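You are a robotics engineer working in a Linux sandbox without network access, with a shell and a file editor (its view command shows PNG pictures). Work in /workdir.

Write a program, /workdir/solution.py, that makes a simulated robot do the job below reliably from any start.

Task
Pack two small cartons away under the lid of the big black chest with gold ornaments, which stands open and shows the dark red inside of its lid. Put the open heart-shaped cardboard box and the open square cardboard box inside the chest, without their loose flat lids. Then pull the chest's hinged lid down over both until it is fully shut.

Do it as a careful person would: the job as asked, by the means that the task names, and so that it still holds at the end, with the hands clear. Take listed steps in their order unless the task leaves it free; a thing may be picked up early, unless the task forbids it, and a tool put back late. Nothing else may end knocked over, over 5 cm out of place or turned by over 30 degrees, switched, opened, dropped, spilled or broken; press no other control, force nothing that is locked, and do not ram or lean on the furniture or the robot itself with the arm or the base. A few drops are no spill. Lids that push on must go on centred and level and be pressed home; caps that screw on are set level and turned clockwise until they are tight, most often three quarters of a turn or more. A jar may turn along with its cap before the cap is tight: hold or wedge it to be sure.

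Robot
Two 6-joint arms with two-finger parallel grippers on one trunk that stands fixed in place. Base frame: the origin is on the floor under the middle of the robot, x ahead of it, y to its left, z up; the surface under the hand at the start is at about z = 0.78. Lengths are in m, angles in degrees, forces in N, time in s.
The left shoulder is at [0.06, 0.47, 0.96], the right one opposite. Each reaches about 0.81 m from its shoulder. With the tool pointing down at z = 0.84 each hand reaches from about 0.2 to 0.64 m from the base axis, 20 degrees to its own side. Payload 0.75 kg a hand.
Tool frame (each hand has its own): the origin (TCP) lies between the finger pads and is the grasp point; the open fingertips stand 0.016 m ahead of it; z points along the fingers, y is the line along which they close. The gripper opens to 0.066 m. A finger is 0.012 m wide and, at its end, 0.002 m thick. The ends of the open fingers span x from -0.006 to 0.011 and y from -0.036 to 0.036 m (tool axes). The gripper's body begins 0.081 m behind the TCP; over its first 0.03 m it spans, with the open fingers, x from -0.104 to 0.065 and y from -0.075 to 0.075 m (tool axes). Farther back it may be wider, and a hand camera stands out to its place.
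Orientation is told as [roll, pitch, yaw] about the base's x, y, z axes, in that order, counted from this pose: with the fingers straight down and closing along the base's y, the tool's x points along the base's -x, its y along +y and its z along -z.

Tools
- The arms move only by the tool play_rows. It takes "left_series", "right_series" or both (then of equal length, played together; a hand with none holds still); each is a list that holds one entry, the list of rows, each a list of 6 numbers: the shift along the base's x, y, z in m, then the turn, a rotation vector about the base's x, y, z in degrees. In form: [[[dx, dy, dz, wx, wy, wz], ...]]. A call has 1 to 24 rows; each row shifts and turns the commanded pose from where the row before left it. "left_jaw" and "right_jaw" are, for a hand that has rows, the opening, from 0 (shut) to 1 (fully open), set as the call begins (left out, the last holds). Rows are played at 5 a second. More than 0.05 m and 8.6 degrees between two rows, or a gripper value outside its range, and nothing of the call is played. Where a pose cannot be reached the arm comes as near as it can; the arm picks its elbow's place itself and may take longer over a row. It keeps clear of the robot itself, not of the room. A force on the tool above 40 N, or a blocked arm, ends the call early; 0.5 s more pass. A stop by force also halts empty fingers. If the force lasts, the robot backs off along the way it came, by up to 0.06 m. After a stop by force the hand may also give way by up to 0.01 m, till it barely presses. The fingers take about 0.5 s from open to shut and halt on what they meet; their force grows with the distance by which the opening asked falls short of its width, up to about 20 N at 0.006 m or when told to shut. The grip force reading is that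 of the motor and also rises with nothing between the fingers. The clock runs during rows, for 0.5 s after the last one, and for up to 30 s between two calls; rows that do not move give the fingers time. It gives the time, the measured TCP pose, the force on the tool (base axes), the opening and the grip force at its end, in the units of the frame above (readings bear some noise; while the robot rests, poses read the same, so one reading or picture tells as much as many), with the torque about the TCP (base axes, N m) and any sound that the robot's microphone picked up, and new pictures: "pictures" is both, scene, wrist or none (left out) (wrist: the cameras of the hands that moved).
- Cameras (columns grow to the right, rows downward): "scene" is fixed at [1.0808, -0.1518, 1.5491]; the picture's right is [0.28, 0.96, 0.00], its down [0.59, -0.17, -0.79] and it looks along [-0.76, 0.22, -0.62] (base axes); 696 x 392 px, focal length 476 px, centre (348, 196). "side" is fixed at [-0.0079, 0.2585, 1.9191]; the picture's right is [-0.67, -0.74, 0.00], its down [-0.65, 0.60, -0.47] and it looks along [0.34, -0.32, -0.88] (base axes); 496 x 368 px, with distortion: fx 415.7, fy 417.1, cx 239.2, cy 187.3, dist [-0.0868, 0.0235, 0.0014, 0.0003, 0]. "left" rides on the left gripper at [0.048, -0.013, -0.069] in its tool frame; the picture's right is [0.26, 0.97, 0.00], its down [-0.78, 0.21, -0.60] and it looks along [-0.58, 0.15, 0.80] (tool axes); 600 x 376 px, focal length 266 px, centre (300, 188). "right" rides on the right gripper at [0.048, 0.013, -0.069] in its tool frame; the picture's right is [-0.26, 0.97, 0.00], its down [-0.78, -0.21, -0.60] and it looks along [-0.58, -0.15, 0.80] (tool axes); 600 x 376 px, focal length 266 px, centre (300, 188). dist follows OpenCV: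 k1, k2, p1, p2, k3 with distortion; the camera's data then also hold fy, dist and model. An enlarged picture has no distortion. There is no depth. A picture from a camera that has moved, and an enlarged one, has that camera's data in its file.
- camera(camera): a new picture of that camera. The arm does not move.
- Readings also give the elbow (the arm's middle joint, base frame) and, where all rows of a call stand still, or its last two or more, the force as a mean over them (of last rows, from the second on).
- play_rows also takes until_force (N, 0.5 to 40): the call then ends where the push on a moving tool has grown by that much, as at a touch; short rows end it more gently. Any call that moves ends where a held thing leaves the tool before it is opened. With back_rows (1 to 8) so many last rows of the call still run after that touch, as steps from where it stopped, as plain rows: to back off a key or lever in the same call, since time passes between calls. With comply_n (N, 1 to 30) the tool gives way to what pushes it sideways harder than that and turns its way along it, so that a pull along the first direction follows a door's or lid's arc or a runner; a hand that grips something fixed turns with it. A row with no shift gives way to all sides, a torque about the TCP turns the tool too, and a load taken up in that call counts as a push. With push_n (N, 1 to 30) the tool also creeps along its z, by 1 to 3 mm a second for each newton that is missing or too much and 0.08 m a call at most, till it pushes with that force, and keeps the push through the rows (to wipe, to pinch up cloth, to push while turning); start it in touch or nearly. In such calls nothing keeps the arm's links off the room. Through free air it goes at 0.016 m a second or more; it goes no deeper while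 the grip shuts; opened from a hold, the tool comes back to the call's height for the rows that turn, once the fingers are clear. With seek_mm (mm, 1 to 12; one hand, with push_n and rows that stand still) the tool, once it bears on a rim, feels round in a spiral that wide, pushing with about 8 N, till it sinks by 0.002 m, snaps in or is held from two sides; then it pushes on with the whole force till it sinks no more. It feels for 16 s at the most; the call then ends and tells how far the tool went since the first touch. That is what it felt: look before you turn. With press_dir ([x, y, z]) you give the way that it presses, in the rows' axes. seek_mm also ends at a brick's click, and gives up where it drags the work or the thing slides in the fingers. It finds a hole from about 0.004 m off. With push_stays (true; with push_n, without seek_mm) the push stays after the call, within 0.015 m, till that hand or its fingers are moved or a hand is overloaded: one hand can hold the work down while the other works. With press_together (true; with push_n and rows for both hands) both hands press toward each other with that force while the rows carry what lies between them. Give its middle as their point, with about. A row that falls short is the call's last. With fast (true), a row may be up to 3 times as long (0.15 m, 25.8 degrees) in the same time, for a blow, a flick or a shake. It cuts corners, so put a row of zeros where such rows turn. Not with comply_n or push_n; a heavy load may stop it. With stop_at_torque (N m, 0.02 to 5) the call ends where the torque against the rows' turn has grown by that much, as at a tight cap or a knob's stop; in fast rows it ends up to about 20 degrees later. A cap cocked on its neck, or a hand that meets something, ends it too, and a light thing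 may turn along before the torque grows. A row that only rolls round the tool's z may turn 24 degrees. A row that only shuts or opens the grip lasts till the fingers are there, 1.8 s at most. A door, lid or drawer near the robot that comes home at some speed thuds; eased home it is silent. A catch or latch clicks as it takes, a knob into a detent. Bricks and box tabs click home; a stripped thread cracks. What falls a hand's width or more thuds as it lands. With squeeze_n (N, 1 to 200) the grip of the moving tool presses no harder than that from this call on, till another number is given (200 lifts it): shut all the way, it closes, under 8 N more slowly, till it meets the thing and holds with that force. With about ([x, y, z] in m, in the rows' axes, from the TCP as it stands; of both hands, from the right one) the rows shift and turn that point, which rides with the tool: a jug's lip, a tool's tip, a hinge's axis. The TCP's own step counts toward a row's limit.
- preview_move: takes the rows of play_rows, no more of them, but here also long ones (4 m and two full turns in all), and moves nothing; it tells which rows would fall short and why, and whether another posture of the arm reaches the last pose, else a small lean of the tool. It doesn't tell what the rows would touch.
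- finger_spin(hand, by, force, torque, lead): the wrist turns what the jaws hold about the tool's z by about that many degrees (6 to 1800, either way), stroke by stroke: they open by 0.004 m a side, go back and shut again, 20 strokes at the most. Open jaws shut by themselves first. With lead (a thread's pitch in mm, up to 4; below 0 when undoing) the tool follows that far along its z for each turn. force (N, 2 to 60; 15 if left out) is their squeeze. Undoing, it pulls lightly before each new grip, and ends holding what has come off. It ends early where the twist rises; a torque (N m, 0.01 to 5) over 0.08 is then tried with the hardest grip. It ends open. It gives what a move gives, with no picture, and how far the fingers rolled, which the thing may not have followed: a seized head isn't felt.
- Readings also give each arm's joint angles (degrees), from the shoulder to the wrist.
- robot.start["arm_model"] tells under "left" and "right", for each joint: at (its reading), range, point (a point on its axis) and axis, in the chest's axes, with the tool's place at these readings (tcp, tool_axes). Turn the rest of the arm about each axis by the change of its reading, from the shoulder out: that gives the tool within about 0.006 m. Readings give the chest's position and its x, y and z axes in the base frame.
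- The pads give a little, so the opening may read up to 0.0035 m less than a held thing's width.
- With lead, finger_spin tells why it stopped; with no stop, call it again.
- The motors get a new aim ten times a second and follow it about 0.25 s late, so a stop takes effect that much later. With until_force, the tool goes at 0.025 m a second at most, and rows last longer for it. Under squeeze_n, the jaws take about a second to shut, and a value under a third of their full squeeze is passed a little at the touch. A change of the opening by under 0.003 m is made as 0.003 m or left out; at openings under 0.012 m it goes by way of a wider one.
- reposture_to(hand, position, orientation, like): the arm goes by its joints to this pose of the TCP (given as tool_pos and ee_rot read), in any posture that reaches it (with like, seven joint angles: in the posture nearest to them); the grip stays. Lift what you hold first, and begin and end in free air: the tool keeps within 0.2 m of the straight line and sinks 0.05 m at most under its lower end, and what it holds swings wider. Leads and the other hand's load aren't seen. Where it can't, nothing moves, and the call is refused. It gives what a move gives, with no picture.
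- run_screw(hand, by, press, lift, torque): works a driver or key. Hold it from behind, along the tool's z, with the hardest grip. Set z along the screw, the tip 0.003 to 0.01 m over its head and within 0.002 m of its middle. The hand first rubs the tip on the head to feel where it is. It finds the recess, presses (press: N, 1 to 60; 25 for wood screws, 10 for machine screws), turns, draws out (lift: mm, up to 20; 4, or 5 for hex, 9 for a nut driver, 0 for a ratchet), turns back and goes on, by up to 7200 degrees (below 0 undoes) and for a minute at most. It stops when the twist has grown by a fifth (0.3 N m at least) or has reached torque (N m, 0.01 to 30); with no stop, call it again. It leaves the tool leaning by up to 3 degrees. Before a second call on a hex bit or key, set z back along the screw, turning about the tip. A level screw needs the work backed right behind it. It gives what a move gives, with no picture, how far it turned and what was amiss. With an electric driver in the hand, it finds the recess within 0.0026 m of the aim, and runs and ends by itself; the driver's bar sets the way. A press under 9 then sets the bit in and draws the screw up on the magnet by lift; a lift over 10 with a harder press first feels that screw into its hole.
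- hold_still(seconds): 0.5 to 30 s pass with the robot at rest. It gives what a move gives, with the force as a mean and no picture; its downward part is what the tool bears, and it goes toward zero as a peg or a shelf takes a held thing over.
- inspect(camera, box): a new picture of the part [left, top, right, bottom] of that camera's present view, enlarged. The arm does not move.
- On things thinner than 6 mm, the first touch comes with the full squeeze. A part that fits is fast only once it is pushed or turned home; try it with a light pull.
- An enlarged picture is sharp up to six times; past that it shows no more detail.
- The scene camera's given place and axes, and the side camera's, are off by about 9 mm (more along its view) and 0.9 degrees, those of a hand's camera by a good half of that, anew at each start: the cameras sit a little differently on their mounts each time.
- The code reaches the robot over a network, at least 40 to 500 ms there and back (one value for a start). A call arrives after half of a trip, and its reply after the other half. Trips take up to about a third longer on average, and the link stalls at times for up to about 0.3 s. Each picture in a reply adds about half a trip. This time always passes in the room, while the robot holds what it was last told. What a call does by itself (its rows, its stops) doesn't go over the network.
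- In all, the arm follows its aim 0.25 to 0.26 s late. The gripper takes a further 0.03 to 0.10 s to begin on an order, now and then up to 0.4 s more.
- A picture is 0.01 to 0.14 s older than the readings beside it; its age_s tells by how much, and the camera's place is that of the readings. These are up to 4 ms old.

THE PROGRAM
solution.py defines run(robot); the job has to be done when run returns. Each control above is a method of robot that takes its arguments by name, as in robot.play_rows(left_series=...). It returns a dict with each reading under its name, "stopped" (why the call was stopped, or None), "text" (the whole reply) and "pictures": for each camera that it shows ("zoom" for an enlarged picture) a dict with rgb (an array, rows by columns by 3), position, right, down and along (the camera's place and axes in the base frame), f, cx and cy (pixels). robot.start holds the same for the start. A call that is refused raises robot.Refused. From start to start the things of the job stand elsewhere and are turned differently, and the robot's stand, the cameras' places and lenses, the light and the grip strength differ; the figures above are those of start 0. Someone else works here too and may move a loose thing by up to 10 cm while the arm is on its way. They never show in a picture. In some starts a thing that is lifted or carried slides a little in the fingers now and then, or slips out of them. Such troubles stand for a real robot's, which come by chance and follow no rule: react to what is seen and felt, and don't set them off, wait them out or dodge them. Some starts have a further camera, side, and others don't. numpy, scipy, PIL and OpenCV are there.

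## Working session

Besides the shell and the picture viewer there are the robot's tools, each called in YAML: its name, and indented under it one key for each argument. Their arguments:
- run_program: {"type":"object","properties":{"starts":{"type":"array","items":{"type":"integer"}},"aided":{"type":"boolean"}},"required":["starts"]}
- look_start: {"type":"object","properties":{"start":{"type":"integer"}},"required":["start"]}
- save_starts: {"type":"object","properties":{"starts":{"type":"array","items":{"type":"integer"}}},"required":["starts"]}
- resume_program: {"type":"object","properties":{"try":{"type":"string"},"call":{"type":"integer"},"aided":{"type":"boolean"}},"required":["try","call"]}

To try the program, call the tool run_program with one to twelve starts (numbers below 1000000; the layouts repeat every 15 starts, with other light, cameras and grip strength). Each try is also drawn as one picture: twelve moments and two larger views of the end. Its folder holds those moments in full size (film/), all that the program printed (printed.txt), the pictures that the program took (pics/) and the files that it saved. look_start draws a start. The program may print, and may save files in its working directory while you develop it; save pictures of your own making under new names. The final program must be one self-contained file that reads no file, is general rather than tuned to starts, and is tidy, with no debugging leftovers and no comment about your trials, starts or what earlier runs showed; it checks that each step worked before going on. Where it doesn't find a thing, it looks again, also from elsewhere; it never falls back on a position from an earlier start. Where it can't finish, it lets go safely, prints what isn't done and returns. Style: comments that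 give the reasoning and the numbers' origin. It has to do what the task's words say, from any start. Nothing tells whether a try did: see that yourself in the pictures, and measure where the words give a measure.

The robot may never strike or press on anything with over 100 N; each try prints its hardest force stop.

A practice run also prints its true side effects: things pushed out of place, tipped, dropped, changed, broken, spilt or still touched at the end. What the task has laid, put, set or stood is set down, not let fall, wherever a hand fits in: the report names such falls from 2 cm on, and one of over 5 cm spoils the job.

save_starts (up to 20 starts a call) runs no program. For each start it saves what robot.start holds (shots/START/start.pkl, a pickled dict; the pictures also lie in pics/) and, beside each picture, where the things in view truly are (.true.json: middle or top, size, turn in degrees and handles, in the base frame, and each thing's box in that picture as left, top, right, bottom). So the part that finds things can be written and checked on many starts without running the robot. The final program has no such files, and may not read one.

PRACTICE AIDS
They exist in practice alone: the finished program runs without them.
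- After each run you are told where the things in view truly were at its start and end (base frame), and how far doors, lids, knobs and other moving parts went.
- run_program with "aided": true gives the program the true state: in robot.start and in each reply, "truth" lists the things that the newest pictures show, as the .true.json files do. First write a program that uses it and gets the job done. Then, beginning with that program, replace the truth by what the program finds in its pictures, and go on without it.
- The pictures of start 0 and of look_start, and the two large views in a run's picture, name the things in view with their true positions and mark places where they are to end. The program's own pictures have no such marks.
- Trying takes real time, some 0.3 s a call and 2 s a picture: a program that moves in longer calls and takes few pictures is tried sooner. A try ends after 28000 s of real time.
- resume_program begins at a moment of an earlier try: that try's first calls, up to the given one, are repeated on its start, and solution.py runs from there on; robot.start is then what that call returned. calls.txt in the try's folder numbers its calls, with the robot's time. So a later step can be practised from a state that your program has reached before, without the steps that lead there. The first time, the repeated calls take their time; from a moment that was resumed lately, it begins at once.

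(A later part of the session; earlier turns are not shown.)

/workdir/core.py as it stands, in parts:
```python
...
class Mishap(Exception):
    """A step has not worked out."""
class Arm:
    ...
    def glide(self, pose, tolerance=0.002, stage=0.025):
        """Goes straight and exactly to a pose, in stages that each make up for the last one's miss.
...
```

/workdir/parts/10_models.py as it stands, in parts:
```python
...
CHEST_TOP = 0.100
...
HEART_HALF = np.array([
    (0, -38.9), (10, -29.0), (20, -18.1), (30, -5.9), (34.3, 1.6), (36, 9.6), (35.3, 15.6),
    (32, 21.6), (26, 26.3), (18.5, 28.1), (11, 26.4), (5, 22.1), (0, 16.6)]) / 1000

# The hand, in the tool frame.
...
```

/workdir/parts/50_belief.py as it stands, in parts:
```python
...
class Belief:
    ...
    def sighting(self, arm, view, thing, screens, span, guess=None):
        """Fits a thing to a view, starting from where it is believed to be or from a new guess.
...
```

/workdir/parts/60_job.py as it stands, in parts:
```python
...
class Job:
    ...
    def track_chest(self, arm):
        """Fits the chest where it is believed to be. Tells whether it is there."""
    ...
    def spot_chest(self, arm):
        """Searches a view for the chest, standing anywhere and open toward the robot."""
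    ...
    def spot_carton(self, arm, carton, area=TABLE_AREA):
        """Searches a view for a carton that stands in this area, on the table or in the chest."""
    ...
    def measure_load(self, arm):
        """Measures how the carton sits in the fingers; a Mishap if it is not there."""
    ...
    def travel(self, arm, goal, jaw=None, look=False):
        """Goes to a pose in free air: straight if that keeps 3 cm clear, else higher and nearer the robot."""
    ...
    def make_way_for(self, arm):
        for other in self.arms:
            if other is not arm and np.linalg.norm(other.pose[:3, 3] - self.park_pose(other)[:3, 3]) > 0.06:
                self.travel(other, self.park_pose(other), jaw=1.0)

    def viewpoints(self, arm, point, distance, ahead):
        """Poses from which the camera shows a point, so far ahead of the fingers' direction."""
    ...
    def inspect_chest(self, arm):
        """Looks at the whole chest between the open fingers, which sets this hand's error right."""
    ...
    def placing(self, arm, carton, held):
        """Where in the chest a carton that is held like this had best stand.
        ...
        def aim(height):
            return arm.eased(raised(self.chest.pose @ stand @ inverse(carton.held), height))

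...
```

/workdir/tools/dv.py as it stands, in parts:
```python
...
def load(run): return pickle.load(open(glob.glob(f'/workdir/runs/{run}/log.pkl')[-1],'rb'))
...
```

```bash
cd /workdir && cat parts/50_belief.py parts/60_job.py
```

```text
# ---------------------------------------------------------------------------
# What is known about the places of things
# ---------------------------------------------------------------------------

class Thing:
    """Something that stands level; its x, y and yaw are three numbers of the Belief."""

    def __init__(self, name, shape, belief, first):
        self.name, self.shape = name, shape
        self.slot = np.arange(first, first + 3)
        self.place = belief.state[first:first + 3]
        self.z = TABLE_Z
        self.found = False

    @property
    def pose(self):
        return upright(*self.place, self.z)

    def faces(self):
        return apply(self.pose, self.shape.faces)


class Carton(Thing):
    def __init__(self, name, belief, first, outline, height, creases, walls, yaws):
        """walls: the points (x, y, direction) of the outline where a wall may be pinched."""
        super().__init__(name, carton_shape(outline, height, WALL, creases), belief, first)
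        self.outline, self.height, self.walls, self.yaws = outline, height, walls, yaws
        rings = [pieces(np.c_[outline, np.full(len(outline), z)], 0.018, True)[:, 0] for z in (0, height)]
        self.hull = np.concatenate(rings)
        self.rim = pieces(np.c_[inset(outline, WALL / 2), np.full(len(outline), height)], 0.006, True)
        self.held = None            # its pose in the tool frame while it is carried

    @property
    def inside(self):
        return self.found and self.z > TABLE_Z

    def block(self):
        return self.pose, self.hull.min(0), self.hull.max(0)

    def rim_glow(self, view, camera, pose):
        """By how much, as a logarithm, the rim outshines what lies 5 mm to either side of it."""
        across = np.cross(self.rim[:, 1] - self.rim[:, 0], (0, 0, 1))
        across *= 0.005 / np.linalg.norm(across, axis=1, keepdims=True)
        points = self.rim.mean(1, keepdims=True) + across[:, None] * np.array([[-1], [0], [1]])
        pixels = view.pixels(camera, apply(pose, points))
        light = sample(view.image, pixels)[sample(view.free, pixels).min(1) > 0.99][..., :2].mean(-1)
        return np.median(light @ (-0.5, 1, -0.5)) if len(light) else 0.0


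WALL = 0.003
Sighting = namedtuple("Sighting", "state covariance support seen")


class Belief:
    """A Kalman filter over the errors of both hands' readings and the places of three things.

    One picture of a thing of known shape tells how the hand stands to it. The
    readings are good in position (4 mm) and poor in angle (2.5 degrees), so
    pictures from several places sort out whose error is whose.
    """

    HAND_ERROR = np.r_[[0.004] * 3, [2.5 * DEG] * 3]
    # From one posture to another the errors change by about this much.
    HAND_DRIFT = np.r_[[0.002] * 3, [0.8 * DEG] * 3]
    THING_DRIFT = np.array([0.001, 0.001, 0.3 * DEG])

    def __init__(self):
        self.state = np.zeros(21)
        self.covariance = np.diag(np.r_[self.HAND_ERROR, self.HAND_ERROR, np.ones(9)] ** 2)

    @staticmethod
    def hand_slot(side):
        return slice(0, 6) if side > 0 else slice(6, 12)

    def sighting(self, arm, view, thing, screens, span, guess=None):
        """Fits a thing to a view, starting from where it is believed to be or from a new guess.

        screens are faces of other things that may hide it. Nothing is changed yet.
        """
        state, covariance = self.state.copy(), self.covariance.copy()
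        slots = np.r_[np.arange(21)[self.hand_slot(arm.side)], thing.slot]
        covariance[slots, slots] += np.r_[self.HAND_DRIFT, self.THING_DRIFT] ** 2
        z = thing.z
        if guess is not None:
            state[thing.slot], z = (guess[0, 3], guess[1, 3], yaw_of(guess)), guess[2, 3]
            covariance[thing.slot, :] = covariance[:, thing.slot] = 0
            covariance[thing.slot, thing.slot] = np.array([0.03, 0.03, 8 * DEG]) ** 2
        pose = upright(*state[thing.slot], z)
        faces = np.concatenate([apply(pose, thing.shape.faces), *screens])
        shown = in_sight(apply(pose, thing.shape.edges.mean(1)), arm.camera[:3, 3], faces)
        if not (shown & thing.shape.key).any():
            return Sighting(state, covariance, 0.0, 0.0)

        def project(view, change):
            numbers = state[slots] + change
            camera = nudged(view.reading, numbers[:6]) @ arm.mount
            return view.pixels(camera, apply(upright(*numbers[6:], z), thing.shape.edges[shown]))

        before = covariance[np.ix_(slots, slots)]
        change, after, support = align([view], project, before, span)
        gain = covariance[:, slots] @ np.linalg.inv(before)
        return Sighting(state + gain @ change, covariance - gain @ (before - after) @ gain.T,
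                        *rating(support, thing.shape, shown))

    def accept(self, sighting):
        self.state[:], self.covariance = sighting.state, sighting.covariance


def rating(support, shape, shown):
    """How well the edges in sight are borne out, and what share of the key edges is in sight."""
    seen = np.isfinite(support)
    weight = seen * np.where(shape.key[shown], 1.0, 0.5)
    return np.nansum(support * weight) / max(weight.sum(), 1), (seen & shape.key[shown]).sum() / shape.key.sum()


# ---------------------------------------------------------------------------
# The job
# ---------------------------------------------------------------------------

# The part of the table that is searched, as middle and half size: all that the hands reach.
TABLE_AREA = ((0.42, 0.0), (0.22, 0.50))
# The TCP below the rim. The fingertips go 17 mm in, 8 mm short of the heart's floor,
# or 12 mm where the hand needs the height.
PINCH_DEPTHS = (0.002, -0.003)
HOPELESS = -0.004       # the merit of a plan that has no clearance left
PINCH_JAW = 0.40        # 26 mm: over 10 mm of room on both sides of a wall
RELEASE_JAW = 0.20      # 13 mm: lets go without the fingers' backs nearing anything

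Plan = namedtuple("Plan", "merit arm grip")


class Job:
    def __init__(self, robot):
        self.belief = belief = Belief()
        self.arms = [Arm(robot, name, side, belief.state[belief.hand_slot(side)])
                     for name, side in (("left", 1), ("right", -1))]
        self.chest = Thing("chest", chest_shape(LID_OPEN), belief, 12)
        self.lid_angle = LID_OPEN
        # The heart is pinched in the middle of one of its two straight sides.
        (x, y), (dx, dy) = HEART_HALF[2], HEART_HALF[3] - HEART_HALF[1]
        slope = np.arctan2(dy, dx)
        self.cartons = [
            Carton("heart-shaped box", belief, 15, HEART_OUTLINE, 0.028, (0, len(HEART_HALF) - 1),
                   [(x, y, slope), (-x, y, -slope)], np.arange(0, 360, 12) * DEG),
            Carton("square box", belief, 18, SQUARE_OUTLINE, 0.035, range(4),
                   [(0.036 * np.sin(a), -0.036 * np.cos(a), a) for a in np.arange(4) * 90 * DEG],
                   np.arange(0, 90, 9) * DEG)]

    # -- Seeing ---------------------------------------------------------------

    def screens(self, arm, thing):
        """The faces that may hide a thing from a hand's camera."""
        faces = [self.chest.faces()] if thing is not self.chest and self.chest.found else []
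        if arm.load:
            faces.append(apply(arm.pose @ arm.load.held, arm.load.shape.faces))
        return faces

    def track_chest(self, arm):
        """Fits the chest where it is believed to be. Tells whether it is there."""
        sighting = self.belief.sighting(arm, arm.look(), self.chest, self.screens(arm, self.chest), 30)
        trace("track chest", sighting.support, sighting.seen)
        good = sighting.support > 0.55 and sighting.seen > 0.25
        if good:
            self.belief.accept(sighting)
        return good

    def spot_chest(self, arm):
        """Searches a view for the chest, standing anywhere and open toward the robot."""
        view, shape = arm.look(), self.chest.shape
        guesses = sweep(view, arm.camera, shape.edges[shape.key], grid((0.45, 0), (0.18, 0.30), 0.006),
                        np.arange(-40, 41, 4) * DEG, TABLE_Z, 2, 4)
        sightings = [self.belief.sighting(arm, view, self.chest, self.screens(arm, self.chest), 20, g)
                     for g in guesses]
        # Clutter bears out about 0.4 of any wire frame, the chest itself 0.65 and more.
        best = max(sightings, key=lambda s: (s.support - 0.4) * s.seen, default=None)
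        trace("spot chest", *[(s.support, s.seen) for s in sightings])
        if best is None or best.support < 0.6 or best.seen < 0.5:
            return False
        self.belief.accept(best)
        self.chest.found = True
        return True

    def spot_carton(self, arm, carton, area=TABLE_AREA):
        """Searches a view for a carton that stands in this area, on the table or in the chest."""
        view, camera = arm.look(), arm.camera
        places = grid(*area, 0.004)
        local = np.abs(apply(inverse(self.chest.pose), np.c_[places, np.zeros(len(places))])[:, :2])
        # No carton's middle comes nearer than 3 cm to a wall.
        levels = ((TABLE_Z, (local > np.add(OUTER_WALL, 0.025)).any(1)),
                  (TABLE_Z + CHEST_FLOOR, (local < np.subtract(OPENING, 0.025)).all(1)))
        # The nearer the camera, the more pixels lie between two places of the grid.
        slack = int(np.clip(round(0.002 * view.focal / (camera[2, 3] - TABLE_Z - carton.height)), 1, 5))
        patch = np.c_[grid((0, 0), (0.018, 0.018), 0.012), np.full(16, carton.height)]
        best, best_merit = None, 0
        for z, allowed in levels:
            if not allowed.any():
                continue
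            # Cardboard is yellower than most of the table: only the yellowest places are tried.
            points = np.c_[places[allowed], np.full(allowed.sum(), z)][:, None] + patch
            free = sample(view.free, view.pixels(camera, points))
            yellow = (ochre(view, camera, points) * free).sum(1) / (free.sum(1) + 3)
            likely = places[allowed][np.argsort(-yellow)[:2000]]
            for guess in sweep(view, camera, carton.shape.edges[carton.shape.key], likely, carton.yaws, z, slack, 3):
                sighting = self.belief.sighting(arm, view, carton, self.screens(arm, carton), 6 + 3 * slack, guess)
                seen_from = nudged(view.reading, sighting.state[self.belief.hand_slot(arm.side)]) @ arm.mount
                glow = carton.rim_glow(view, seen_from, upright(*sighting.state[carton.slot], z))
                merit = (sighting.support - 0.4) * sighting.seen
                trace("  carton", sighting.state[carton.slot], z, sighting.support, sighting.seen, glow)
                if sighting.support > 0.58 and sighting.seen > 0.45 and glow > 0.15 and merit > best_merit:
                    best, best_merit = (sighting, z), merit
        if best is None:
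            return False
        self.belief.accept(best[0])
        carton.z, carton.found = best[1], True
        return True

    def measure_load(self, arm):
        """Measures how the carton sits in the fingers; a Mishap if it is not there."""
        carton, view = arm.load, arm.look()
        # Between the pads it can slide and swing in their plane, but hardly across it.
        spread = np.array([0.005, 0.002, 0.005, 4 * DEG, 10 * DEG, 3 * DEG])
        for span in (60, 20):
            held = carton.held
            shown = in_sight(apply(held, carton.shape.edges.mean(1)), arm.mount[:3, 3], apply(held, carton.shape.faces))

            def moved(change):
                return frame(change[:3], change[3:]) @ held

            change, _, support = align(
                [view], lambda v, change: v.pixels(arm.mount, apply(moved(change), carton.shape.edges[shown])),
                np.diag(spread ** 2), span)
            carton.held = moved(change)
            trace("load", change[:3] * 1000, change[3:] / DEG, *rating(support, carton.shape, shown), arm.opening)
        if rating(support, carton.shape, shown)[0] < 0.5:
            raise Mishap(f"the {carton.name} is not seen in the fingers")

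    # -- Getting about ----------------------------------------------------------

    def obstacles(self, but=None):
        blocks = chest_blocks(self.chest.pose, self.lid_angle) if self.chest.found else []
        return blocks + [c.block() for c in self.cartons if c.found and c is not but]

    def room(self, arm, poses):
        """The least clearance of the hand and its load at these poses."""
        points = hand_points(FULL_OPENING if arm.load is None else 0.0)
        if arm.load:
            points = np.r_[points, apply(arm.load.held, arm.load.hull)]
        return clearance(np.concatenate([apply(pose, points) for pose in poses]), self.obstacles(arm.load))

    def travel(self, arm, goal, jaw=None, look=False):
        """Goes to a pose in free air: straight if that keeps 3 cm clear, else higher and nearer the robot."""
        start = arm.pose

        def aside(pose, height, back):
            return frame((-back, 0, max(0.0, TABLE_Z + height - pose[2, 3]))) @ pose

        ways = [[goal]] + [[aside(start, height, 0), aside(start, height, back), aside(goal, height, back),
                            aside(goal, height, 0), goal]
                           for back in (0, 0.05, 0.10) for height in (0.18, 0.24, 0.32)]
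        wanted = min(0.03, self.room(arm, [start, goal]) - 0.001)
        best, most = None, -np.inf
        for way in ways:
            poses = [arm.eased(pose) for a, b in zip([start] + way, way)
                     if not np.allclose(a, b) for pose in arm.route(a, b)]
            room = self.room(arm, poses) if poses else wanted
            if room > most:
                best, most = poses, room
            if room >= wanted:
                break
        trace("travel", arm.name, goal[:3, 3], len(best), most, wanted)
        if most < min(wanted, 0.01):
            raise Mishap(f"the {arm.name} hand has no clear way")
        arm.move(best, jaw, look)

    def park_pose(self, arm):
        return tool_pose(0.28, arm.side * 0.45, TABLE_Z + 0.34)

    def make_way_for(self, arm):
        for other in self.arms:
            if other is not arm and np.linalg.norm(other.pose[:3, 3] - self.park_pose(other)[:3, 3]) > 0.06:
                self.travel(other, self.park_pose(other), jaw=1.0)

    def viewpoints(self, arm, point, distance, ahead):
        """Poses from which the camera shows a point, so far ahead of the fingers' direction."""
        self.make_way_for(arm)
        target = arm.mount[:3, 3] + distance * np.array([-np.sin(ahead), 0, np.cos(ahead)])
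        for swing in np.array([0, 30, -30, 60, -60]) * DEG:
            for lean in np.array([0, 10, -10, 20, 30]) * DEG:
                yaw = 0.7 * arm.heading(point) + swing * arm.side
                pose = tool_pose(*point, yaw=yaw) @ frame(rotation=(0, -lean, 0)) @ frame(-target)
                if arm.reaches(pose) and self.room(arm, [pose]) > 0.04 and in_sight(
                        np.array([point]), (pose @ arm.mount)[:3, 3], self.chest.faces()).all():
                    yield pose
                    break

    # -- Finding things -----------------------------------------------------------

    def survey(self):
        """Calibrates both cameras, and finds the chest and whichever cartons show."""
        finger_views = {arm: [arm.view] for arm in self.arms}
        calibrated = set()
        # High up and leaning forward, with the fingers shut, a camera sees its half of the table.
        for x, y, lean, yaw in ((0.21, 0.18, 16, 15), (0.26, 0.20, 22, 0), (0.20, 0.30, 20, 30), (0.18, 0.15, 8, 0)):
            poses = {arm: tool_pose(x, arm.side * y, TABLE_Z + 0.39, 0, -lean * DEG, -arm.side * yaw * DEG)
                     for arm in self.arms}
            play({arm: arm.rows_to([pose]) + [STILL] for arm, pose in poses.items()}, 1.0, look=True)
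            for arm in self.arms:
                finger_views[arm].append(arm.view)
                if arm not in calibrated and arm.calibrate(finger_views[arm][-2:]):
                    calibrated.add(arm)
            play({arm: [STILL] * 4 for arm in self.arms}, 0.0, look=True)
            for arm in self.arms:
                if not (self.chest.found and self.track_chest(arm)):
                    self.spot_chest(arm)
            if self.chest.found and len(calibrated) == len(self.arms):
                break
        if not self.chest.found:
            raise Mishap("the open chest was not found")
        for arm, carton in itertools.product(self.arms, self.cartons):
            if not carton.found:
                self.spot_carton(arm, carton, self.own_half(arm))

    @staticmethod
    def own_half(arm):
        (x, y), (half_x, half_y) = TABLE_AREA
        return (x, y + arm.side * (half_y / 2 - 0.05)), (half_x, half_y / 2 + 0.05)

    def inspect_chest(self, arm):
        """Looks at the whole chest between the open fingers, which sets this hand's error right."""
        middle = apply(self.chest.pose, (0, 0, CHEST_TOP))
        for pose in itertools.islice(self.viewpoints(arm, middle, 0.36, 30 * DEG), 3):
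            self.travel(arm, pose, jaw=1.0, look=True)
            if self.track_chest(arm) or self.spot_chest(arm):
                return
        raise Mishap("the chest is not seen")

    def search(self, carton, near=None):
        """Looks for a carton: round the place where it was last, in the chest, then all over the table."""
        carton.found = False
        spots = [self.chest.place[:2]] + list(grid((0.40, 0), (0.08, 0.32), 0.16))
        if near is not None:
            spots = [near] * 2 + sorted(spots, key=lambda spot: np.linalg.norm(spot - near))
        for count, spot in enumerate(spots):
            arm = min(self.arms, key=lambda arm: np.linalg.norm(arm.shoulder[:2] - spot))
            poses = list(self.viewpoints(arm, (*spot, TABLE_Z + 0.03), 0.36, 17 * DEG))
            if poses:
                self.travel(arm, poses[count % 2 % len(poses)], jaw=1.0, look=True)
                self.track_chest(arm)
                if self.spot_carton(arm, carton):
                    return
        raise Mishap(f"the {carton.name} was not found")

    # -- Planning -------------------------------------------------------------------

    def placing(self, arm, carton, held):
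        """Where in the chest a carton that is held like this had best stand.

        Gives the merit (the clearance, less small penalties) and the carton's pose in the chest.
        """
        chest = self.chest.pose
        blocks = self.obstacles(carton)
        if not any(other.inside for other in self.cartons if other is not carton):
            # The half of the floor on the other arm's side stays free for the other carton.
            blocks.append((chest, (-1, min(0, -arm.side), 0), (1, max(0, -arm.side), 0.01)))
        hand, grip = hand_points(RELEASE_JAW * FULL_OPENING), inverse(held)
        options = []
        for (x, y), yaw in itertools.product(grid((0, 0), (0.045, 0.048), 0.012), np.arange(0, 360, 15) * DEG):
            stand = upright(x, y, yaw, CHEST_FLOOR)
            if np.linalg.norm(arm.wrist_offset(chest @ stand @ grip)) <= REACH:
                options.append((min(clearance(apply(chest @ stand, carton.hull), blocks), 0.011), stand))
        best = (HOPELESS, None)
        for room, stand in sorted(options, key=lambda option: -option[0]):
            if room <= max(best[0], 0.002):
                break
            # At full stretch the hand only clears the rim if it stops 4 mm short of the floor.
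            for gap in (0.0, 0.004):
                pose = chest @ raised(stand, gap) @ grip
                if arm.reaches(pose):
                    # Rolled round, the camera would look away from the chest.
                    penalty = 0.002 * abs(arm.wrist_angles(pose)[1]) + 0.75 * gap
                    merit = min(room, clearance(apply(pose, hand), blocks)) - penalty
                    best = max(best, (merit, raised(stand, gap)), key=lambda option: option[0])
        return best

    def pick_merit(self, arm, carton, grip):
        pose = carton.pose @ grip
        if not arm.reaches(pose):
            return -np.inf
        room = clearance(apply(pose, hand_points(PINCH_JAW * FULL_OPENING)), self.obstacles(carton))
        # The table's clutter begins behind the cartons, so a wall that faces the robot is better.
        beyond = pose[0, 3] - carton.place[0] + 0.036
        return min(room - 0.003, 0.012) - 0.03 * beyond - 0.001 * abs(arm.wrist_angles(pose)[1])

    def plan(self, carton):
        """Chooses arm, wall and lean for the most room both at the pick and in the chest.

        The open hand is too narrow for either carton, so it pinches one wall. It may
        lean along that wall, which extends the reach and lifts parts of the hand.
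        """
        best = Plan(HOPELESS, None, None)
        leans = np.array([0, 6, -6, 12, -12, 20, -20]) * DEG
        for depth, lean, arm, flip in itertools.product(PINCH_DEPTHS, leans, self.arms, (0, np.pi)):
            penalty = 0.008 * abs(lean) + 0.6 * (PINCH_DEPTHS[0] - depth)
            grips = [upright(x, y, direction, carton.height - depth)
                     @ tool_pose(0, WALL / 2, 0, yaw=flip) @ frame(rotation=(0, lean, 0))
                     for x, y, direction in carton.walls]
            merit, grip = max(((self.pick_merit(arm, carton, g), g) for g in grips), key=lambda pair: pair[0])
            if merit - penalty > best.merit:
                merit = min(merit, self.placing(arm, carton, inverse(grip))[0]) - penalty
                best = max(best, Plan(merit, arm, grip), key=lambda plan: plan.merit)
        if best.arm is None:
            raise Mishap(f"no hand has room to take the {carton.name}")
        trace("plan", best.arm.name, best.merit, best.grip[:3, 3], np.arccos(-best.grip[2, 2]) / DEG)
        return best

    # -- Packing --------------------------------------------------------------------

    def pick(self, carton):
        """Pinches a wall and lifts the carton. Returns the arm that holds it."""
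        _, arm, grip = self.plan(carton)
        self.inspect_chest(arm)
        self.spot_carton(arm, carton, (carton.place[:2], (0.04, 0.04)))
        _, arm, grip = self.plan(carton)
        self.make_way_for(arm)
        self.travel(arm, arm.eased(raised(carton.pose @ grip, 0.11)), jaw=PINCH_JAW)
        # Someone may move the carton meanwhile, so it is looked at down to the last 4 cm.
        for height in (0.08, 0.04):
            aim = carton.pose @ grip
            arm.glide(arm.eased(raised(aim, height)), 0.004, 0.04)
            before = carton.pose
            if not self.spot_carton(arm, carton, (carton.place[:2], (0.02, 0.02))):
                carton.found = False
                raise Mishap(f"the {carton.name} is no longer where it was")
            # The square looks the same after a quarter turn.
            period = carton.yaws[-1] + carton.yaws[1]
            carton.place[2] += period * round((yaw_of(before) - carton.place[2]) / period)
            shift = difference(carton.pose, before)
            trace("shift", shift[:3] * 1000, shift[5] / DEG, self.pick_merit(arm, carton, grip))
            if abs(shift[5]) > 15 * DEG or self.pick_merit(arm, carton, grip) < -0.003:
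                raise Mishap(f"the {carton.name} has been moved")
        arm.glide(arm.eased(raised(carton.pose @ grip, 0.028)), 0.004)
        arm.glide(carton.pose @ grip)
        trace("at grip", difference(carton.pose @ grip, arm.pose)[:3] * 1000, difference(carton.pose @ grip, arm.pose)[3:] / DEG)
        arm.set_jaw(0.0)
        # Empty fingers read 0, and about 1 mm with a wall between their soft pads.
        if not 0.0004 < arm.opening < 0.006:
            raise Mishap(f"the fingers missed the {carton.name}")
        arm.load, carton.held, carton.found = carton, inverse(grip), False
        arm.glide(arm.eased(raised(arm.pose, 0.04)), 0.02)
        self.measure_load(arm)
        return arm

    def put(self, arm):
        """Carries the carton over the chest, lowers it to the floor and lets go."""
        carton = arm.load
        merit, stand = self.placing(arm, carton, carton.held)
        if stand is None:
            raise Mishap(f"there is no room for the {carton.name}")
        trace("placing", merit, stand[:3, 3], yaw_of(stand) / DEG)

        def aim(height):
            return arm.eased(raised(self.chest.pose @ stand @ inverse(carton.held), height))

        self.travel(arm, aim(CHEST_TOP + 0.045), look=True)
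        self.measure_load(arm)
        if not self.track_chest(arm):
            raise Mishap("the chest is not where it was")
        arm.glide(aim(CHEST_TOP + 0.005), 0.004)
        self.measure_load(arm)
        self.track_chest(arm)
        arm.glide(aim(0.03), 0.004)
        self.measure_load(arm)
        arm.glide(aim(0.0))
        trace("at floor", difference(aim(0), arm.pose)[:3] * 1000, difference(aim(0), arm.pose)[3:] / DEG)
        arm.set_jaw(RELEASE_JAW)
        placed = arm.pose @ carton.held
        arm.load = None
        carton.place[:] = *placed[:2, 3], yaw_of(placed)
        arm.glide(arm.eased(raised(arm.pose, 0.12)), 0.02, 0.03)
        self.track_chest(arm)
        self.spot_carton(arm, carton, (carton.place[:2], (0.02, 0.02)))

    def rise(self, arm):
        """After a mishap: lets go of nothing that is held, and goes straight up into free air."""
        if arm.load and arm.opening < 0.0004:
            arm.load.place[:2] = (arm.pose @ arm.load.held)[:2, 3]
            arm.load = None
        if arm.load is None and arm.pose[2, 3] < TABLE_Z + 0.16:
            arm.set_jaw(max(arm.jaw, RELEASE_JAW))
        if arm.pose[2, 3] < TABLE_Z + 0.16:
            arm.glide(arm.eased(raised(arm.pose, TABLE_Z + 0.18 - arm.pose[2, 3])), 0.02, 0.03)

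    def pack(self, carton):
        for _ in range(6):
            try:
                holder = next((arm for arm in self.arms if arm.load), None)
                if holder is None:
                    if not carton.found:
                        self.search(carton, carton.place[:2].copy() if carton.place.any() else None)
                    if carton.inside:
                        print(f"The {carton.name} stands in the chest.")
                        return
                    holder = self.pick(carton)
                self.put(holder)
            except Mishap as mishap:
                print(f"Trying again: {mishap}.")
                for arm in self.arms:
                    self.rise(arm)
        raise Mishap(f"the {carton.name} could not be packed")
```

```bash
cd /workdir && cat parts/70_lid.py parts/90_dev.py build.py tools/replay.py tools/dv.py; ls runs
```

```text
    # -- The lid ----------------------------------------------------------------------

    def lid_grip(self, arm, angle, depth, tilt, under):
        """The tool pose, from the arm's own side, with the open fingers astride the lid.

        The lower fingertip is depth inside the lid's side edge and so far under its
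        plate, and the fingers point down at the lid's plane by tilt.
        """
        s = arm.side
        sideways = np.eye(4)
        sideways[:3, :3] = np.array([(-1, 0, 0), (0, 0, -s), (0, -s, 0)]).T
        tip = frame((-LID_GRIP_RADIUS, s * (LID_HALF_WIDTH - depth), -under), (s * tilt, 0, 0))
        return lid_frame(self.chest.pose, angle) @ tip @ sideways @ frame((0, -s * FULL_OPENING / 2, -TIP_Z))

    def close_lid(self):
        def stretch(arm):
            return np.linalg.norm(arm.wrist_offset(self.lid_grip(arm, self.lid_angle, LID_GRIP_DEPTH, 0, 0.012)))

        arm = min(self.arms, key=stretch)
        self.inspect_chest(arm)
        angle = self.lid_angle
        self.travel(arm, self.lid_grip(arm, angle - 25 * DEG, -0.09, 0, 0.012), jaw=1.0)
        self.travel(arm, self.lid_grip(arm, angle, -0.07, 0, 0.012), look=True)
        self.track_chest(arm)
        arm.glide(self.lid_grip(arm, angle, -0.02, 0, 0.012), 0.003)
        self.track_chest(arm)
        arm.glide(self.lid_grip(arm, angle, LID_GRIP_DEPTH, 0, 0.012), 0.004)
        arm.look()
        for degrees in np.arange(angle / DEG - 10, 0, -10):
            tilt = 25 * DEG * np.clip((70 - degrees) / 50, 0, 1)
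            pose = self.lid_grip(arm, degrees * DEG, LID_GRIP_DEPTH, tilt, 0.012 * (degrees > 70))
            arm.shift_to(pose)
            trace("lid", degrees, difference(pose, arm.pose)[:3] * 1000, difference(pose, arm.pose)[3:] / DEG)
            if degrees % 30 < 11: arm.look()
        for depth in (LID_GRIP_DEPTH, 0.02, 0.01, 0.003, -0.004, -0.012):
            pose = self.lid_grip(arm, 0, depth, 25 * DEG, -0.004 if depth > 0.025 else -0.002)
            arm.shift_to(pose, 0.002)
            trace("lid out", depth, difference(pose, arm.pose)[:3] * 1000, difference(pose, arm.pose)[3:] / DEG)
            if depth in (0.02, 0.003): arm.look()
        arm.glide(raised(self.lid_grip(arm, 0, -0.07, 25 * DEG, 0), 0.04), 0.02)
        self.lid_angle = 0.0
        arm.look()
        middle = apply(self.chest.pose, (0, 0, CHEST_TOP + 0.05))
        for pose in itertools.islice(self.viewpoints(arm, middle, 0.32, 30 * DEG), 2):
            self.travel(arm, pose, jaw=1.0, look=True)
        self.travel(arm, self.park_pose(arm))


LID_GRIP_RADIUS = 0.15
LID_GRIP_DEPTH = 0.03


def run(robot):
    job = Job(robot)
    try:
        job.survey()
        for carton in job.cartons:
            job.pack(carton)
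        job.close_lid()
    except Mishap as mishap:
        print(f"Not done: {mishap}.")


TRACE = []
CALLS = []
def trace(*a):
    def f(x):
        if isinstance(x, (float, np.floating)): return f"{x:.3f}"
        if isinstance(x, np.ndarray): return np.array2string(x, precision=3 if np.abs(x).max() < 0.999 else 2, suppress_small=True)
        if isinstance(x, tuple): return "(" + " ".join(map(f, x)) + ")"
        return str(x)
    TRACE.append(f"[{len(CALLS)-1}] " + " ".join(map(f, a)))

class _Log:
    def __init__(s, robot):
        s.r = robot; s.Refused = robot.Refused; s.start = robot.start; CALLS[:] = [('start', {}, robot.start)]
    def __getattr__(s, n):
        f = getattr(s.r, n)
        def g(**k):
            o = f(**k); CALLS.append((n, k, o))
            if 'heard' in o['text']: trace('HEARD', o['text'][o['text'].index('heard'):][:60].replace('\n', ' '))
            if o['stopped']: trace('STOPPED', o['stopped'])
            return o
        return g

_run, _print = run, print
def print(*a):
    trace('PRINT', *a); _print(*a)
def run(robot):
    import pickle
    try: _run(_Log(robot))
    finally:
        if type(robot).__name__ != 'Replay':
            pickle.dump(CALLS, open('log.pkl', 'wb')); open('trace.txt', 'w').write('\n'.join(TRACE) + '\n')
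import sys,glob,re
P=sorted(p for p in glob.glob('/workdir/parts/[1-8]*.py') if 'arm0' not in p)
s=''.join(open(p).read() for p in P)
open('/workdir/core.py','w').write(s+open('/workdir/parts/90_dev.py').read())
if 'final' in sys.argv:
    s=''.join(l for l in s.splitlines(True) if not re.match(r'\s*trace\(',l))
    open('/workdir/solution.py','w').write(s)
else: open('/workdir/solution.py','w').write(open('/workdir/core.py').read())
"""replay.py RUN [calls to draw...] : replays a logged run offline with the present core and draws the fits made at these calls"""
from dv import *
import core
class Done(Exception): pass
class Replay:
    Refused=RuntimeError
    def __init__(s,L): s.L=L; s.i=0; s.start=L[0][2]
    def __getattr__(s,n):
        def g(**k):
            s.i+=1
            if s.i>=len(s.L) or s.i>s.last: raise Done
            return s.L[s.i][2]
        return g
def replay(run,want=(),last=999,scale=1.0,every=False):
    L=load(run); r=Replay(L); r.last=last; ims={}; al=core.align; vi=core.View.__init__
    def init(s,p,*a): vi(s,p,*a); s.rgb=p['rgb']; s.call=r.i
    def spy(views,project,cov,span):
        x,c,sup=al(views,project,cov,span); v=views[-1]
        if v.call in want:
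            key=(v.call,id(v))
            if key not in ims: ims[key]=label(outline(base(v.rgb,scale),v.free),v.call)
            if every or np.nanmean(sup)>0.4: lines(ims[key],project(v,x),sup[-len(project(v,x)):],scale)
        return x,c,sup
    core.align=spy; core.View.__init__=init; core.TRACE.clear(); pr=core._print; core._print=lambda *a:None
    try: core.run(r)
    except Done: pass
    finally: core.align=al; core.View.__init__=vi; core._print=pr
    for c in want:
        if not any(k[0]==c for k in ims):
            for h,p in L[c][2].get('pictures',{}).items(): ims[c,h]=label(base(p['rgb'],scale),c)
    return [ims[k] for k in sorted(ims,key=lambda k:k[0])]
if __name__=='__main__':
    want=[int(a) for a in sys.argv[2:] if a.isdigit()]; sc=[float(a) for a in sys.argv[2:] if '.' in a]
    ims=replay(sys.argv[1],want,max(want) if want else 999,sc[0] if sc else 1.0,'all' in sys.argv)
    if want: sheet(ims,2 if (sc and sc[0]>1) or len(ims)==4 else 3)
    if 'trace' in sys.argv or not want: print('\n'.join(core.TRACE))
import sys,pickle,time; sys.path.insert(0,'/workdir')
import numpy as np, cv2
from devlib import truth
def base(rgb,scale=1.5,gamma=0.6):
    im=(255*(rgb[...,::-1]/255)**gamma).astype(np.uint8); return cv2.resize(im,None,fx=scale,fy=scale,interpolation=cv2.INTER_CUBIC)
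def lines(im,ends,sup=None,scale=1.5,col=(0,255,0)):
    for k,(a,b) in enumerate(ends):
        if np.abs(np.r_[a,b]).max()>3000: continue
        c=col
        if sup is not None:
            if np.isnan(sup[k]): continue
            c=col if sup[k]>0.3 else (255,0,255)
        a,b=a+0.2*(b-a),a+0.8*(b-a)
        cv2.line(im,tuple((((a+.5)*scale-.5)*16).astype(int)),tuple((((b+.5)*scale-.5)*16).astype(int)),c,1,cv2.LINE_AA,4)
    return im
def outline(im,free):
    m=cv2.resize((free<0.5).astype(np.uint8),im.shape[1::-1],interpolation=cv2.INTER_NEAREST)
    cv2.drawContours(im,cv2.findContours(m,cv2.RETR_LIST,cv2.CHAIN_APPROX_SIMPLE)[0],-1,(255,255,0),1); return im
def sheet(ims,cols,path='/workdir/out/m1.png'):
    H=max(i.shape[0] for i in ims);W=max(i.shape[1] for i in ims); rows=(len(ims)+cols-1)//cols
    M=np.zeros((rows*H,cols*W,3),np.uint8)
    for k,i in enumerate(ims): M[k//cols*H:k//cols*H+i.shape[0],k%cols*W:k%cols*W+i.shape[1]]=i
    cv2.imwrite(path,M)
def label(im,t): cv2.putText(im,str(t),(3,14),0,0.5,(0,255,255),1); return im
import glob,json
from scipy.spatial.transform import Rotation as _R
def reading(o,h):
    T=np.eye(4); T[:3,:3]=_R.from_euler('xyz',o[h+'_ee_rot'],degrees=True).as_matrix(); T[:3,3]=o[h+'_tool_pos']; return T@np.diag([-1.,1,-1,1])
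def campose(p):
    T=np.eye(4); u,_,vt=np.linalg.svd(np.array([p['right'],p['down'],p['along']]).T); T[:3,:3]=u@vt; T[:3,3]=p['position']; return T
def load(run): return pickle.load(open(glob.glob(f'/workdir/runs/{run}/log.pkl')[-1],'rb'))
def layout(n):
    T={}
    for f in glob.glob(f'/workdir/shots/{n%15}/pics/*.true.json'):
        for t in json.load(open(f))['things']:
            if 'centre' in t: T[t['name']]=t
    return T
002_start13
002_start9
003_start1
003_start3
004_start13
005_start13
006_start9
007_start3
008_start3
008_start8
009_start15
009_start16
009_start17
009_start18
009_start19
009_start20
009_start21
009_start22
010_start23
010_start24
010_start25
010_start26
010_start27
010_start28
010_start29
011_start33
012_start33
```

View /workdir/start0/pics/000_scene.png

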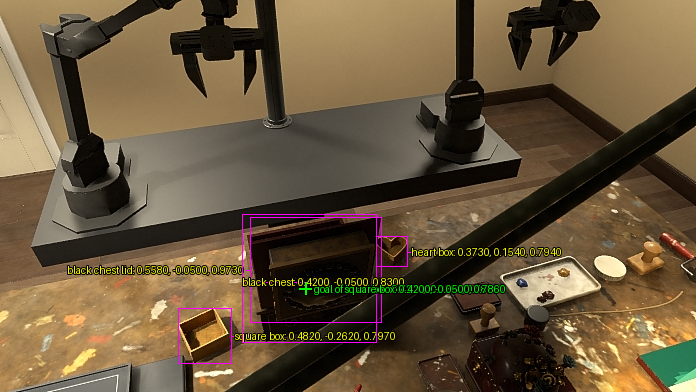

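```bash
cd /workdir && cat runs/012_start33/trace.txt | head -70; ls runs/012_start33; cat tools/tplan2.py; cat devlib.py | head -40
```

```text
[2] spot chest (0.804 0.987) (0.780 0.987) (0.420 1.000) (0.802 0.987)
[2] track chest 0.748 0.835
[2]   carton [0.4  0.2  3.07] 0.780 0.769 1.000 0.490
[2]   carton [ 0.4   0.21 -2.14] 0.780 0.494 1.000 0.025
[2]   carton [ 0.51  0.31 -2.85] 0.780 0.470 1.000 -0.010
[2]   carton [ 0.39 -0.05  1.58] 0.786 0.288 0.583 0.001
[2]   carton [ 0.39 -0.07 -2.48] 0.786 0.420 0.792 0.030
[2]   carton [ 0.45 -0.03  2.28] 0.786 0.342 1.000 -0.018
[2]   carton [0.499 0.305 0.013] 0.780 0.467 1.000 0.058
[2]   carton [0.383 0.189 0.638] 0.780 0.395 1.000 0.021
[2]   carton [0.64 0.51 1.6 ] 0.780 0.506 1.000 0.013
[2]   carton [ 0.38 -0.04  1.52] 0.786 0.325 0.659 -0.021
[2]   carton [ 0.385 -0.072  0.07 ] 0.786 0.354 0.409 0.010
[2]   carton [ 0.393  0.044 -0.001] 0.786 0.193 0.659 0.005
[2]   carton [ 0.406 -0.261  0.987] 0.780 0.679 1.000 0.440
[2]   carton [ 0.38 -0.25  1.06] 0.780 0.482 1.000 -0.010
[2]   carton [ 0.38 -0.25  1.02] 0.780 0.516 1.000 0.022
[2]   carton [ 0.398 -0.07   0.011] 0.786 0.487 0.500 -0.071
[2]   carton [ 0.442 -0.001  0.022] 0.786 0.393 1.000 0.045
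[2]   carton [ 0.392 -0.071 -0.007] 0.786 0.548 0.727 0.021
[2] plan left 0.008 [ 0.019 -0.017  0.026] 6.000
[2] travel right [ 0.28 -0.45  1.12] 10 0.292 0.030
[3] travel left [0.32 0.09 1.13] 7 0.196 0.030
[4] track chest 0.818 0.823
[4]   carton [0.4  0.2  3.08] 0.780 0.871 1.000 0.697
[4]   carton [0.42 0.21 2.21] 0.780 0.469 1.000 0.002
[4]   carton [ 0.404  0.182 -0.012] 0.780 0.493 1.000 0.069
[4] plan left 0.008 [ 0.019 -0.017  0.026] 6.000
[4] travel left [0.387 0.215 0.916] 15 0.077 0.030
[8]   carton [0.41 0.2  3.11] 0.780 0.719 0.854 0.791
[8]   carton [ 0.409  0.181 -0.085] 0.780 0.330 0.896 0.061
[8]   carton [0.39 0.21 2.22] 0.780 0.362 0.917 0.096
[8] shift [5.22 3.04 0.  ] 1.614 0.010
[11]   carton [0.41 0.2  3.11] 0.780 0.656 0.792 0.818
[11]   carton [ 0.406  0.176 -0.339] 0.780 0.263 0.792 0.076
[11]   carton [0.43 0.21 2.04] 0.780 0.429 0.604 0.667
[11] shift [0.3   0.321 0.   ] 0.310 0.010
[14] at grip [-0.477 -0.196  0.31 ] [-0.119  0.106  0.048]
[18] load [-0.716  0.28  -0.189] [-0.38 -0.57  2.89] 0.536 0.625 0.001
[18] load [-0.005  0.01  -0.417] [-0.242 -0.058  0.155] 0.537 0.625 0.001
[18] placing 0.009 [-0.021  0.048  0.006] 30.000
[18] travel left [0.424 0.041 0.956] 35 0.049 0.030
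[20] load [-0.126 -0.101 -0.351] [-0.207 -0.693  0.456] 0.455 0.625 0.001
[20] load [-0.705 -0.068  0.355] [0.12 1.31 0.12] 0.440 0.625 0.001
[20] PRINT Trying again: the heart-shaped box is not seen in the fingers.
[20] placing 0.009 [-0.021  0.048  0.006] 30.000
[20] travel left [0.424 0.042 0.957] 1 0.049 0.030
[21] load [ 0.791  0.013 -0.103] [ 0.05 -1.07 -0.38] 0.494 0.625 0.001
[21] load [-0.874 -0.103 -0.87 ] [-0.881  0.877  0.903] 0.488 0.625 0.001
[21] PRINT Trying again: the heart-shaped box is not seen in the fingers.
[21] placing 0.008 [-0.021  0.048  0.006] 15.000
[21] travel left [0.422 0.035 0.956] 3 0.049 0.030
[22] load [0.18 0.19 1.16] [ 1.07  0.42 -0.84] 0.514 0.625 0.001
[22] load [ 0.003  0.002 -0.014] [-0.009 -0.013  0.001] 0.513 0.625 0.001
[22] track chest 0.728 0.165
[22] PRINT Trying again: the chest is not where it was.
[22] placing 0.009 [-0.021  0.048  0.006] 30.000
[22] travel left [0.424 0.041 0.957] 3 0.048 0.030
[23] load [-0.16 -0.23 -0.68] [-0.596 -0.331  0.739] 0.484 0.625 0.001
[23] load [-0.008 -0.01  -0.004] [-0.013  0.018 -0.003] 0.487 0.625 0.001
[23] PRINT Trying again: the heart-shaped box is not seen in the fingers.
[23] placing 0.009 [-0.021  0.048  0.006] 30.000
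[23] travel left [0.424 0.042 0.956] 1 0.048 0.030
[24] load [0.797 0.156 0.426] [ 0.49 -1.06 -0.69] 0.508 0.625 0.001
[24] load [ 0.043  0.089 -0.393] [-0.241  0.009  0.049] 0.498 0.625 0.001
[24] PRINT Trying again: the heart-shaped box is not seen in the fingers.
[24] placing 0.009 [-0.021  0.048  0.006] 30.000
[24] travel left [0.424 0.041 0.956] 1 0.049 0.030
[25] load [ 0.002 -0.033  0.211] [ 0.093 -0.165 -0.066] 0.491 0.625 0.001
[25] load [-0.012 -0.008 -0.31 ] [-0.277 -0.173  0.11 ] 0.485 0.625 0.001
calls.txt
film
film.png
log.pkl
pics
printed.txt
solution.py
trace.txt
from dv import *
import core; from core import *
class R: pass
r=R(); r.start=pickle.load(open(f'/workdir/shots/0/start.pkl','rb'))
for ch,ai,ci in(((.47,-.05),0,0),((.42,.1),1,1),((.47,.05),1,1),((.42,-.05),0,0)):
  for reach,depth in((.59,.002),(.595,.002),(.59,-.003),(.595,-.003)):
    core.REACH=reach; J=Job(r); J.chest.place[:]=*ch,0; J.chest.found=True; a=J.arms[ai]; c=J.cartons[ci]; line=f'{ch} {c.name[:5]} R{reach} d{depth}'
    for lean in(0,4,8,12,16,24,32,-8,-16):
        b=[]
        for flip in(0,np.pi):
            x,y,d=c.walls[0]; g=upright(x,y,d,c.height-depth)@tool_pose(0,WALL/2,0,yaw=flip)@frame(rotation=(0,-lean*DEG,0))
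            m,P=J.placing(a,c,inverse(g)); b.append((m,None if P is None else int(a.wrist_angles(P)[1]/DEG)))
        m=max(b,key=lambda x:x[0]); line+=f' | {lean}:{m[0]*1000:.1f} {m[1]}'
    print(line)
import numpy as np, pickle
from scipy.spatial.transform import Rotation as Rot
R0=np.diag([-1.,1,-1])
def rot(v): return Rot.from_rotvec(np.radians(v)).as_matrix()
def rpy(a): return Rot.from_euler('xyz',a,degrees=True).as_matrix()@R0
def rv(R): return np.degrees(Rot.from_matrix(R).as_rotvec())
class Log:
    def __init__(s,robot):
        s.r=robot; s.log=[('start',{},robot.start)]; s.last=dict(robot.start); s.Refused=robot.Refused; s.start=robot.start
    def __getattr__(s,n):
        f=getattr(s.r,n)
        def g(**k):
            o=f(**k); s.log.append((n,k,o)); s.last.update(o); return o
        return g
    def save(s): pickle.dump(s.log,open('log.pkl','wb'))
def pose(L,h): return np.array(L.last[h+'_tool_pos']),rpy(L.last[h+'_ee_rot'])
def go(L,h,p,R,step=0.03,ang=7,frm=None,still=2,**k):
    p0,Ra=frm or pose(L,h)
    d=np.array(p)-p0; w=rv(R@Ra.T)
    n=int(max(1,np.ceil(np.linalg.norm(d)/step),np.ceil(np.linalg.norm(w)/ang)))
    rows=[list(map(float,np.r_[d,w]/n))]*n+[[0.]*6]*still
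    while rows:
        kk=dict(k)
        if len(rows)>24: kk.pop('pictures',None)
        o=L.play_rows(**{h+'_series':[rows[:24]]},**kk); rows=rows[24:]
        if o['stopped']: break
    q,Rq=pose(L,h)
    print(len(L.log)-1,h,'to',np.round(p,3),'err mm',np.round((q-p)*1000,1),'deg',np.round(rv(Rq@R.T),1),'F',o[h+'_contact_force'],'q',o[h+'_joint angles'],'w',o[h+'_gripper_width'],o['stopped'])
    return o
def truth(o): return {t['name']:t for t in o['truth'] if 'centre' in t}
def proj1(p,X):
    d=np.array(X)-p['position']; z=d@p['along']
    return p['cx']+p['f']*(d@p['right'])/z, p['cy']+p['f']*(d@p['down'])/z, p['f']/z
def zoom(L,cam,X,r):
    p=L.start['pictures'][cam]; u,v,k=proj1(p,X); H,W=p['rgb'].shape[:2]
    box=[int(max(0,u-r*k)),int(max(0,v-r*k*H/W)),int(min(W,u+r*k)),int(min(H,v+r*k*H/W))]
    try: return L.inspect(camera=cam,box=box)
    except L.Refused as e: print('refused',e)
def lidpose(piv,s,th,r,y,a=0):
    t=np.radians(th); u=np.array([-np.cos(t),0,np.sin(t)]); n=np.array([np.sin(t),0,np.cos(t)])
```

```bash
cd /workdir && python - <<'E'
import re
def sub(path,a,b):
    s=open(path).read(); assert s.count(a)==1,(path,a,s.count(a)); open(path,'w').write(s.replace(a,b))
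sub('parts/10_models.py','''    (0, -38.9), (10, -29.0), (20, -18.1), (30, -5.9), (34.3, 1.6), (36, 9.6), (35.3, 15.6),
    (32, 21.6), (26, 26.3), (18.5, 28.1), (11, 26.4), (5, 22.1), (0, 16.6)]) / 1000
''','''    (0, -39.3), (9.6, -28.8), (19.6, -17.8), (28.0, -7.3), (33.2, 0.2), (35.8, 7.0), (35.9, 14.0),
    (33.3, 20.0), (29.1, 24.6), (23.5, 27.4), (17.0, 28.1), (10.4, 26.5), (4.8, 21.9), (0, 15.6)]) / 1000
WALL = 0.0025                     # of both cartons, and their floors too
''')
sub('parts/50_belief.py','WALL = 0.003\n','')
sub('parts/60_job.py','''    def track_chest(self, arm):
        """Fits the chest where it is believed to be. Tells whether it is there."""
''','''    def track_chest(self, arm, share=0.25):
        """Fits the chest where it is believed to be. Tells whether this share of its rim is seen there."""
''')
sub('parts/60_job.py','sighting.support > 0.55 and sighting.seen > 0.25','sighting.support > 0.55 and sighting.seen > share')
sub('parts/60_job.py','''        if best is None or best.support < 0.6 or best.seen < 0.5:''','''        if best is None or best.support < 0.6 or best.seen < 0.4:''')
sub('parts/60_job.py','''    def viewpoints(self, arm, point, distance, ahead):
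        """Poses from which the camera shows a point, so far ahead of the fingers' direction."""
        self.make_way_for(arm)
        target = arm.mount[:3, 3] + distance * np.array([-np.sin(ahead), 0, np.cos(ahead)])
''','''    def viewpoints(self, arm, point, distance, ahead):
        """Poses from which the camera shows a point, so far ahead of the fingers' direction."""
        self.make_way_for(arm)
        target = arm.mount[:3, 3] + distance * np.array([-np.sin(ahead), 0, np.cos(ahead)])
        if arm.load:
            # A carton covers one side of the picture, so the point is put on the other.
            target[1] -= 0.3 * distance * np.sign(arm.load.held[1, 3])
''')
sub('parts/60_job.py','''            self.travel(arm, pose, jaw=1.0, look=True)
            if self.track_chest(arm) or self.spot_chest(arm):''','''            self.travel(arm, pose, jaw=None if arm.load else 1.0, look=True)
            if self.track_chest(arm) or self.spot_chest(arm):''')
sub('parts/60_job.py','''        carton = arm.load
        merit, stand = self.placing(arm, carton, carton.held)
''','''        carton = arm.load
        self.inspect_chest(arm)
        self.measure_load(arm)
        merit, stand = self.placing(arm, carton, carton.held)
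''')
sub('parts/60_job.py','''        if not self.track_chest(arm):
            raise Mishap("the chest is not where it was")
        arm.glide(aim(CHEST_TOP + 0.005), 0.004)
        self.measure_load(arm)
        self.track_chest(arm)
''','''        self.track_chest(arm, 0.1)
        arm.glide(aim(CHEST_TOP + 0.005), 0.004)
        self.measure_load(arm)
        self.track_chest(arm, 0.1)
''')
sub('parts/60_job.py','''        self.track_chest(arm)
        self.spot_carton(arm, carton, (carton.place[:2], (0.02, 0.02)))

    def rise''','''        self.track_chest(arm, 0.1)
        self.spot_carton(arm, carton, (carton.place[:2], (0.02, 0.02)))

    def rise''')
E
python build.py && python tools/replay.py 012_start33 18 20 1.4 trace | grep -E "load|track"
```

```text
[2] track chest 0.748 0.835
[4] track chest 0.820 0.823
[18] load [-1.58  0.09 -0.22] [-0.48  0.46  2.87] 0.816 0.654 0.001
[18] load [-0.002 -0.006  0.042] [ 0.035  0.004 -0.001] 0.814 0.654 0.001
[20] track chest 0.858 0.139
```

run_program:
  starts: [33]

```text
start 33: the program ran to its end; ended at 305 s after 134 calls; force stops 0; side effects: none; picture: runs/013_start33/film.png
truly, at the start (base frame, m): heart box middle [0.41, 0.207, 0.794], turned 176.0 degrees; black chest top [0.42, 0.0, 0.786], turned -90.0 degrees; square box middle [0.401, -0.259, 0.797], turned -33.0 degrees; black chest lid middle [0.558, 0.0, 0.973], turned to 100.0 degrees (shut 0.0, open 100.0); black chest middle [0.42, 0.0, 0.83], turned -90.0 degrees; blank film middle [0.365, -0.61, 0.78], its own corners [[0.47, -0.462, 0.78], [0.26, -0.462, 0.78], [0.26, -0.758, 0.78], [0.47, -0.759, 0.78]], 100% lying open; power key middle [0.55, -0.632, 0.831], slid to -0.0 (shut 0.0, open 0.002)
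truly, at the end (base frame, m): heart box middle [0.39, 0.043, 0.8], turned 29.0 degrees; black chest top [0.42, 0.0, 0.786], turned -90.0 degrees; square box middle [0.448, -0.038, 0.803], turned -15.0 degrees; black chest lid middle [0.42, 0.0, 0.904], turned to -0.0 degrees (shut 0.0, open 100.0); blank film middle [0.365, -0.61, 0.78], its own corners [[0.47, -0.462, 0.78], [0.26, -0.462, 0.78], [0.26, -0.758, 0.78], [0.47, -0.759, 0.78]], 100% lying open; power key middle [0.55, -0.632, 0.831], slid to -0.0 (shut 0.0, open 0.002); palette middle [0.55, 0.495, 0.786], turned -87.0 degrees
truly, parts that move: black chest lid turns from 0 (shut) to 100 (open) degrees: 100 at the start, -0 to 100 on the way, -0 at the end; power key slides from 0 (shut) to 2 (open) mm: -0 at the start, -0 to -0 on the way, -0 at the end; plant spray bottle trigger turns from 0 (shut) to 20 (open) degrees: -0 at the start, -0 to -0 on the way, -0 at the end; printer tray slides from 0 (shut) to 348 (open) mm: 0 at the start, 0 to 0 on the way, 0 at the end; lamp switch turns from -11 (shut) to 11 (open) degrees: 11 at the start, 11 to 11 on the way, 11 at the end; lamp arm turns from 0 (shut) to 80 (open) degrees: 0 at the start, 0 to 0 on the way, 0 at the end
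The heart-shaped box stands in the chest.
Trying again: the square box is no longer where it was.
The square box stands in the chest.
```

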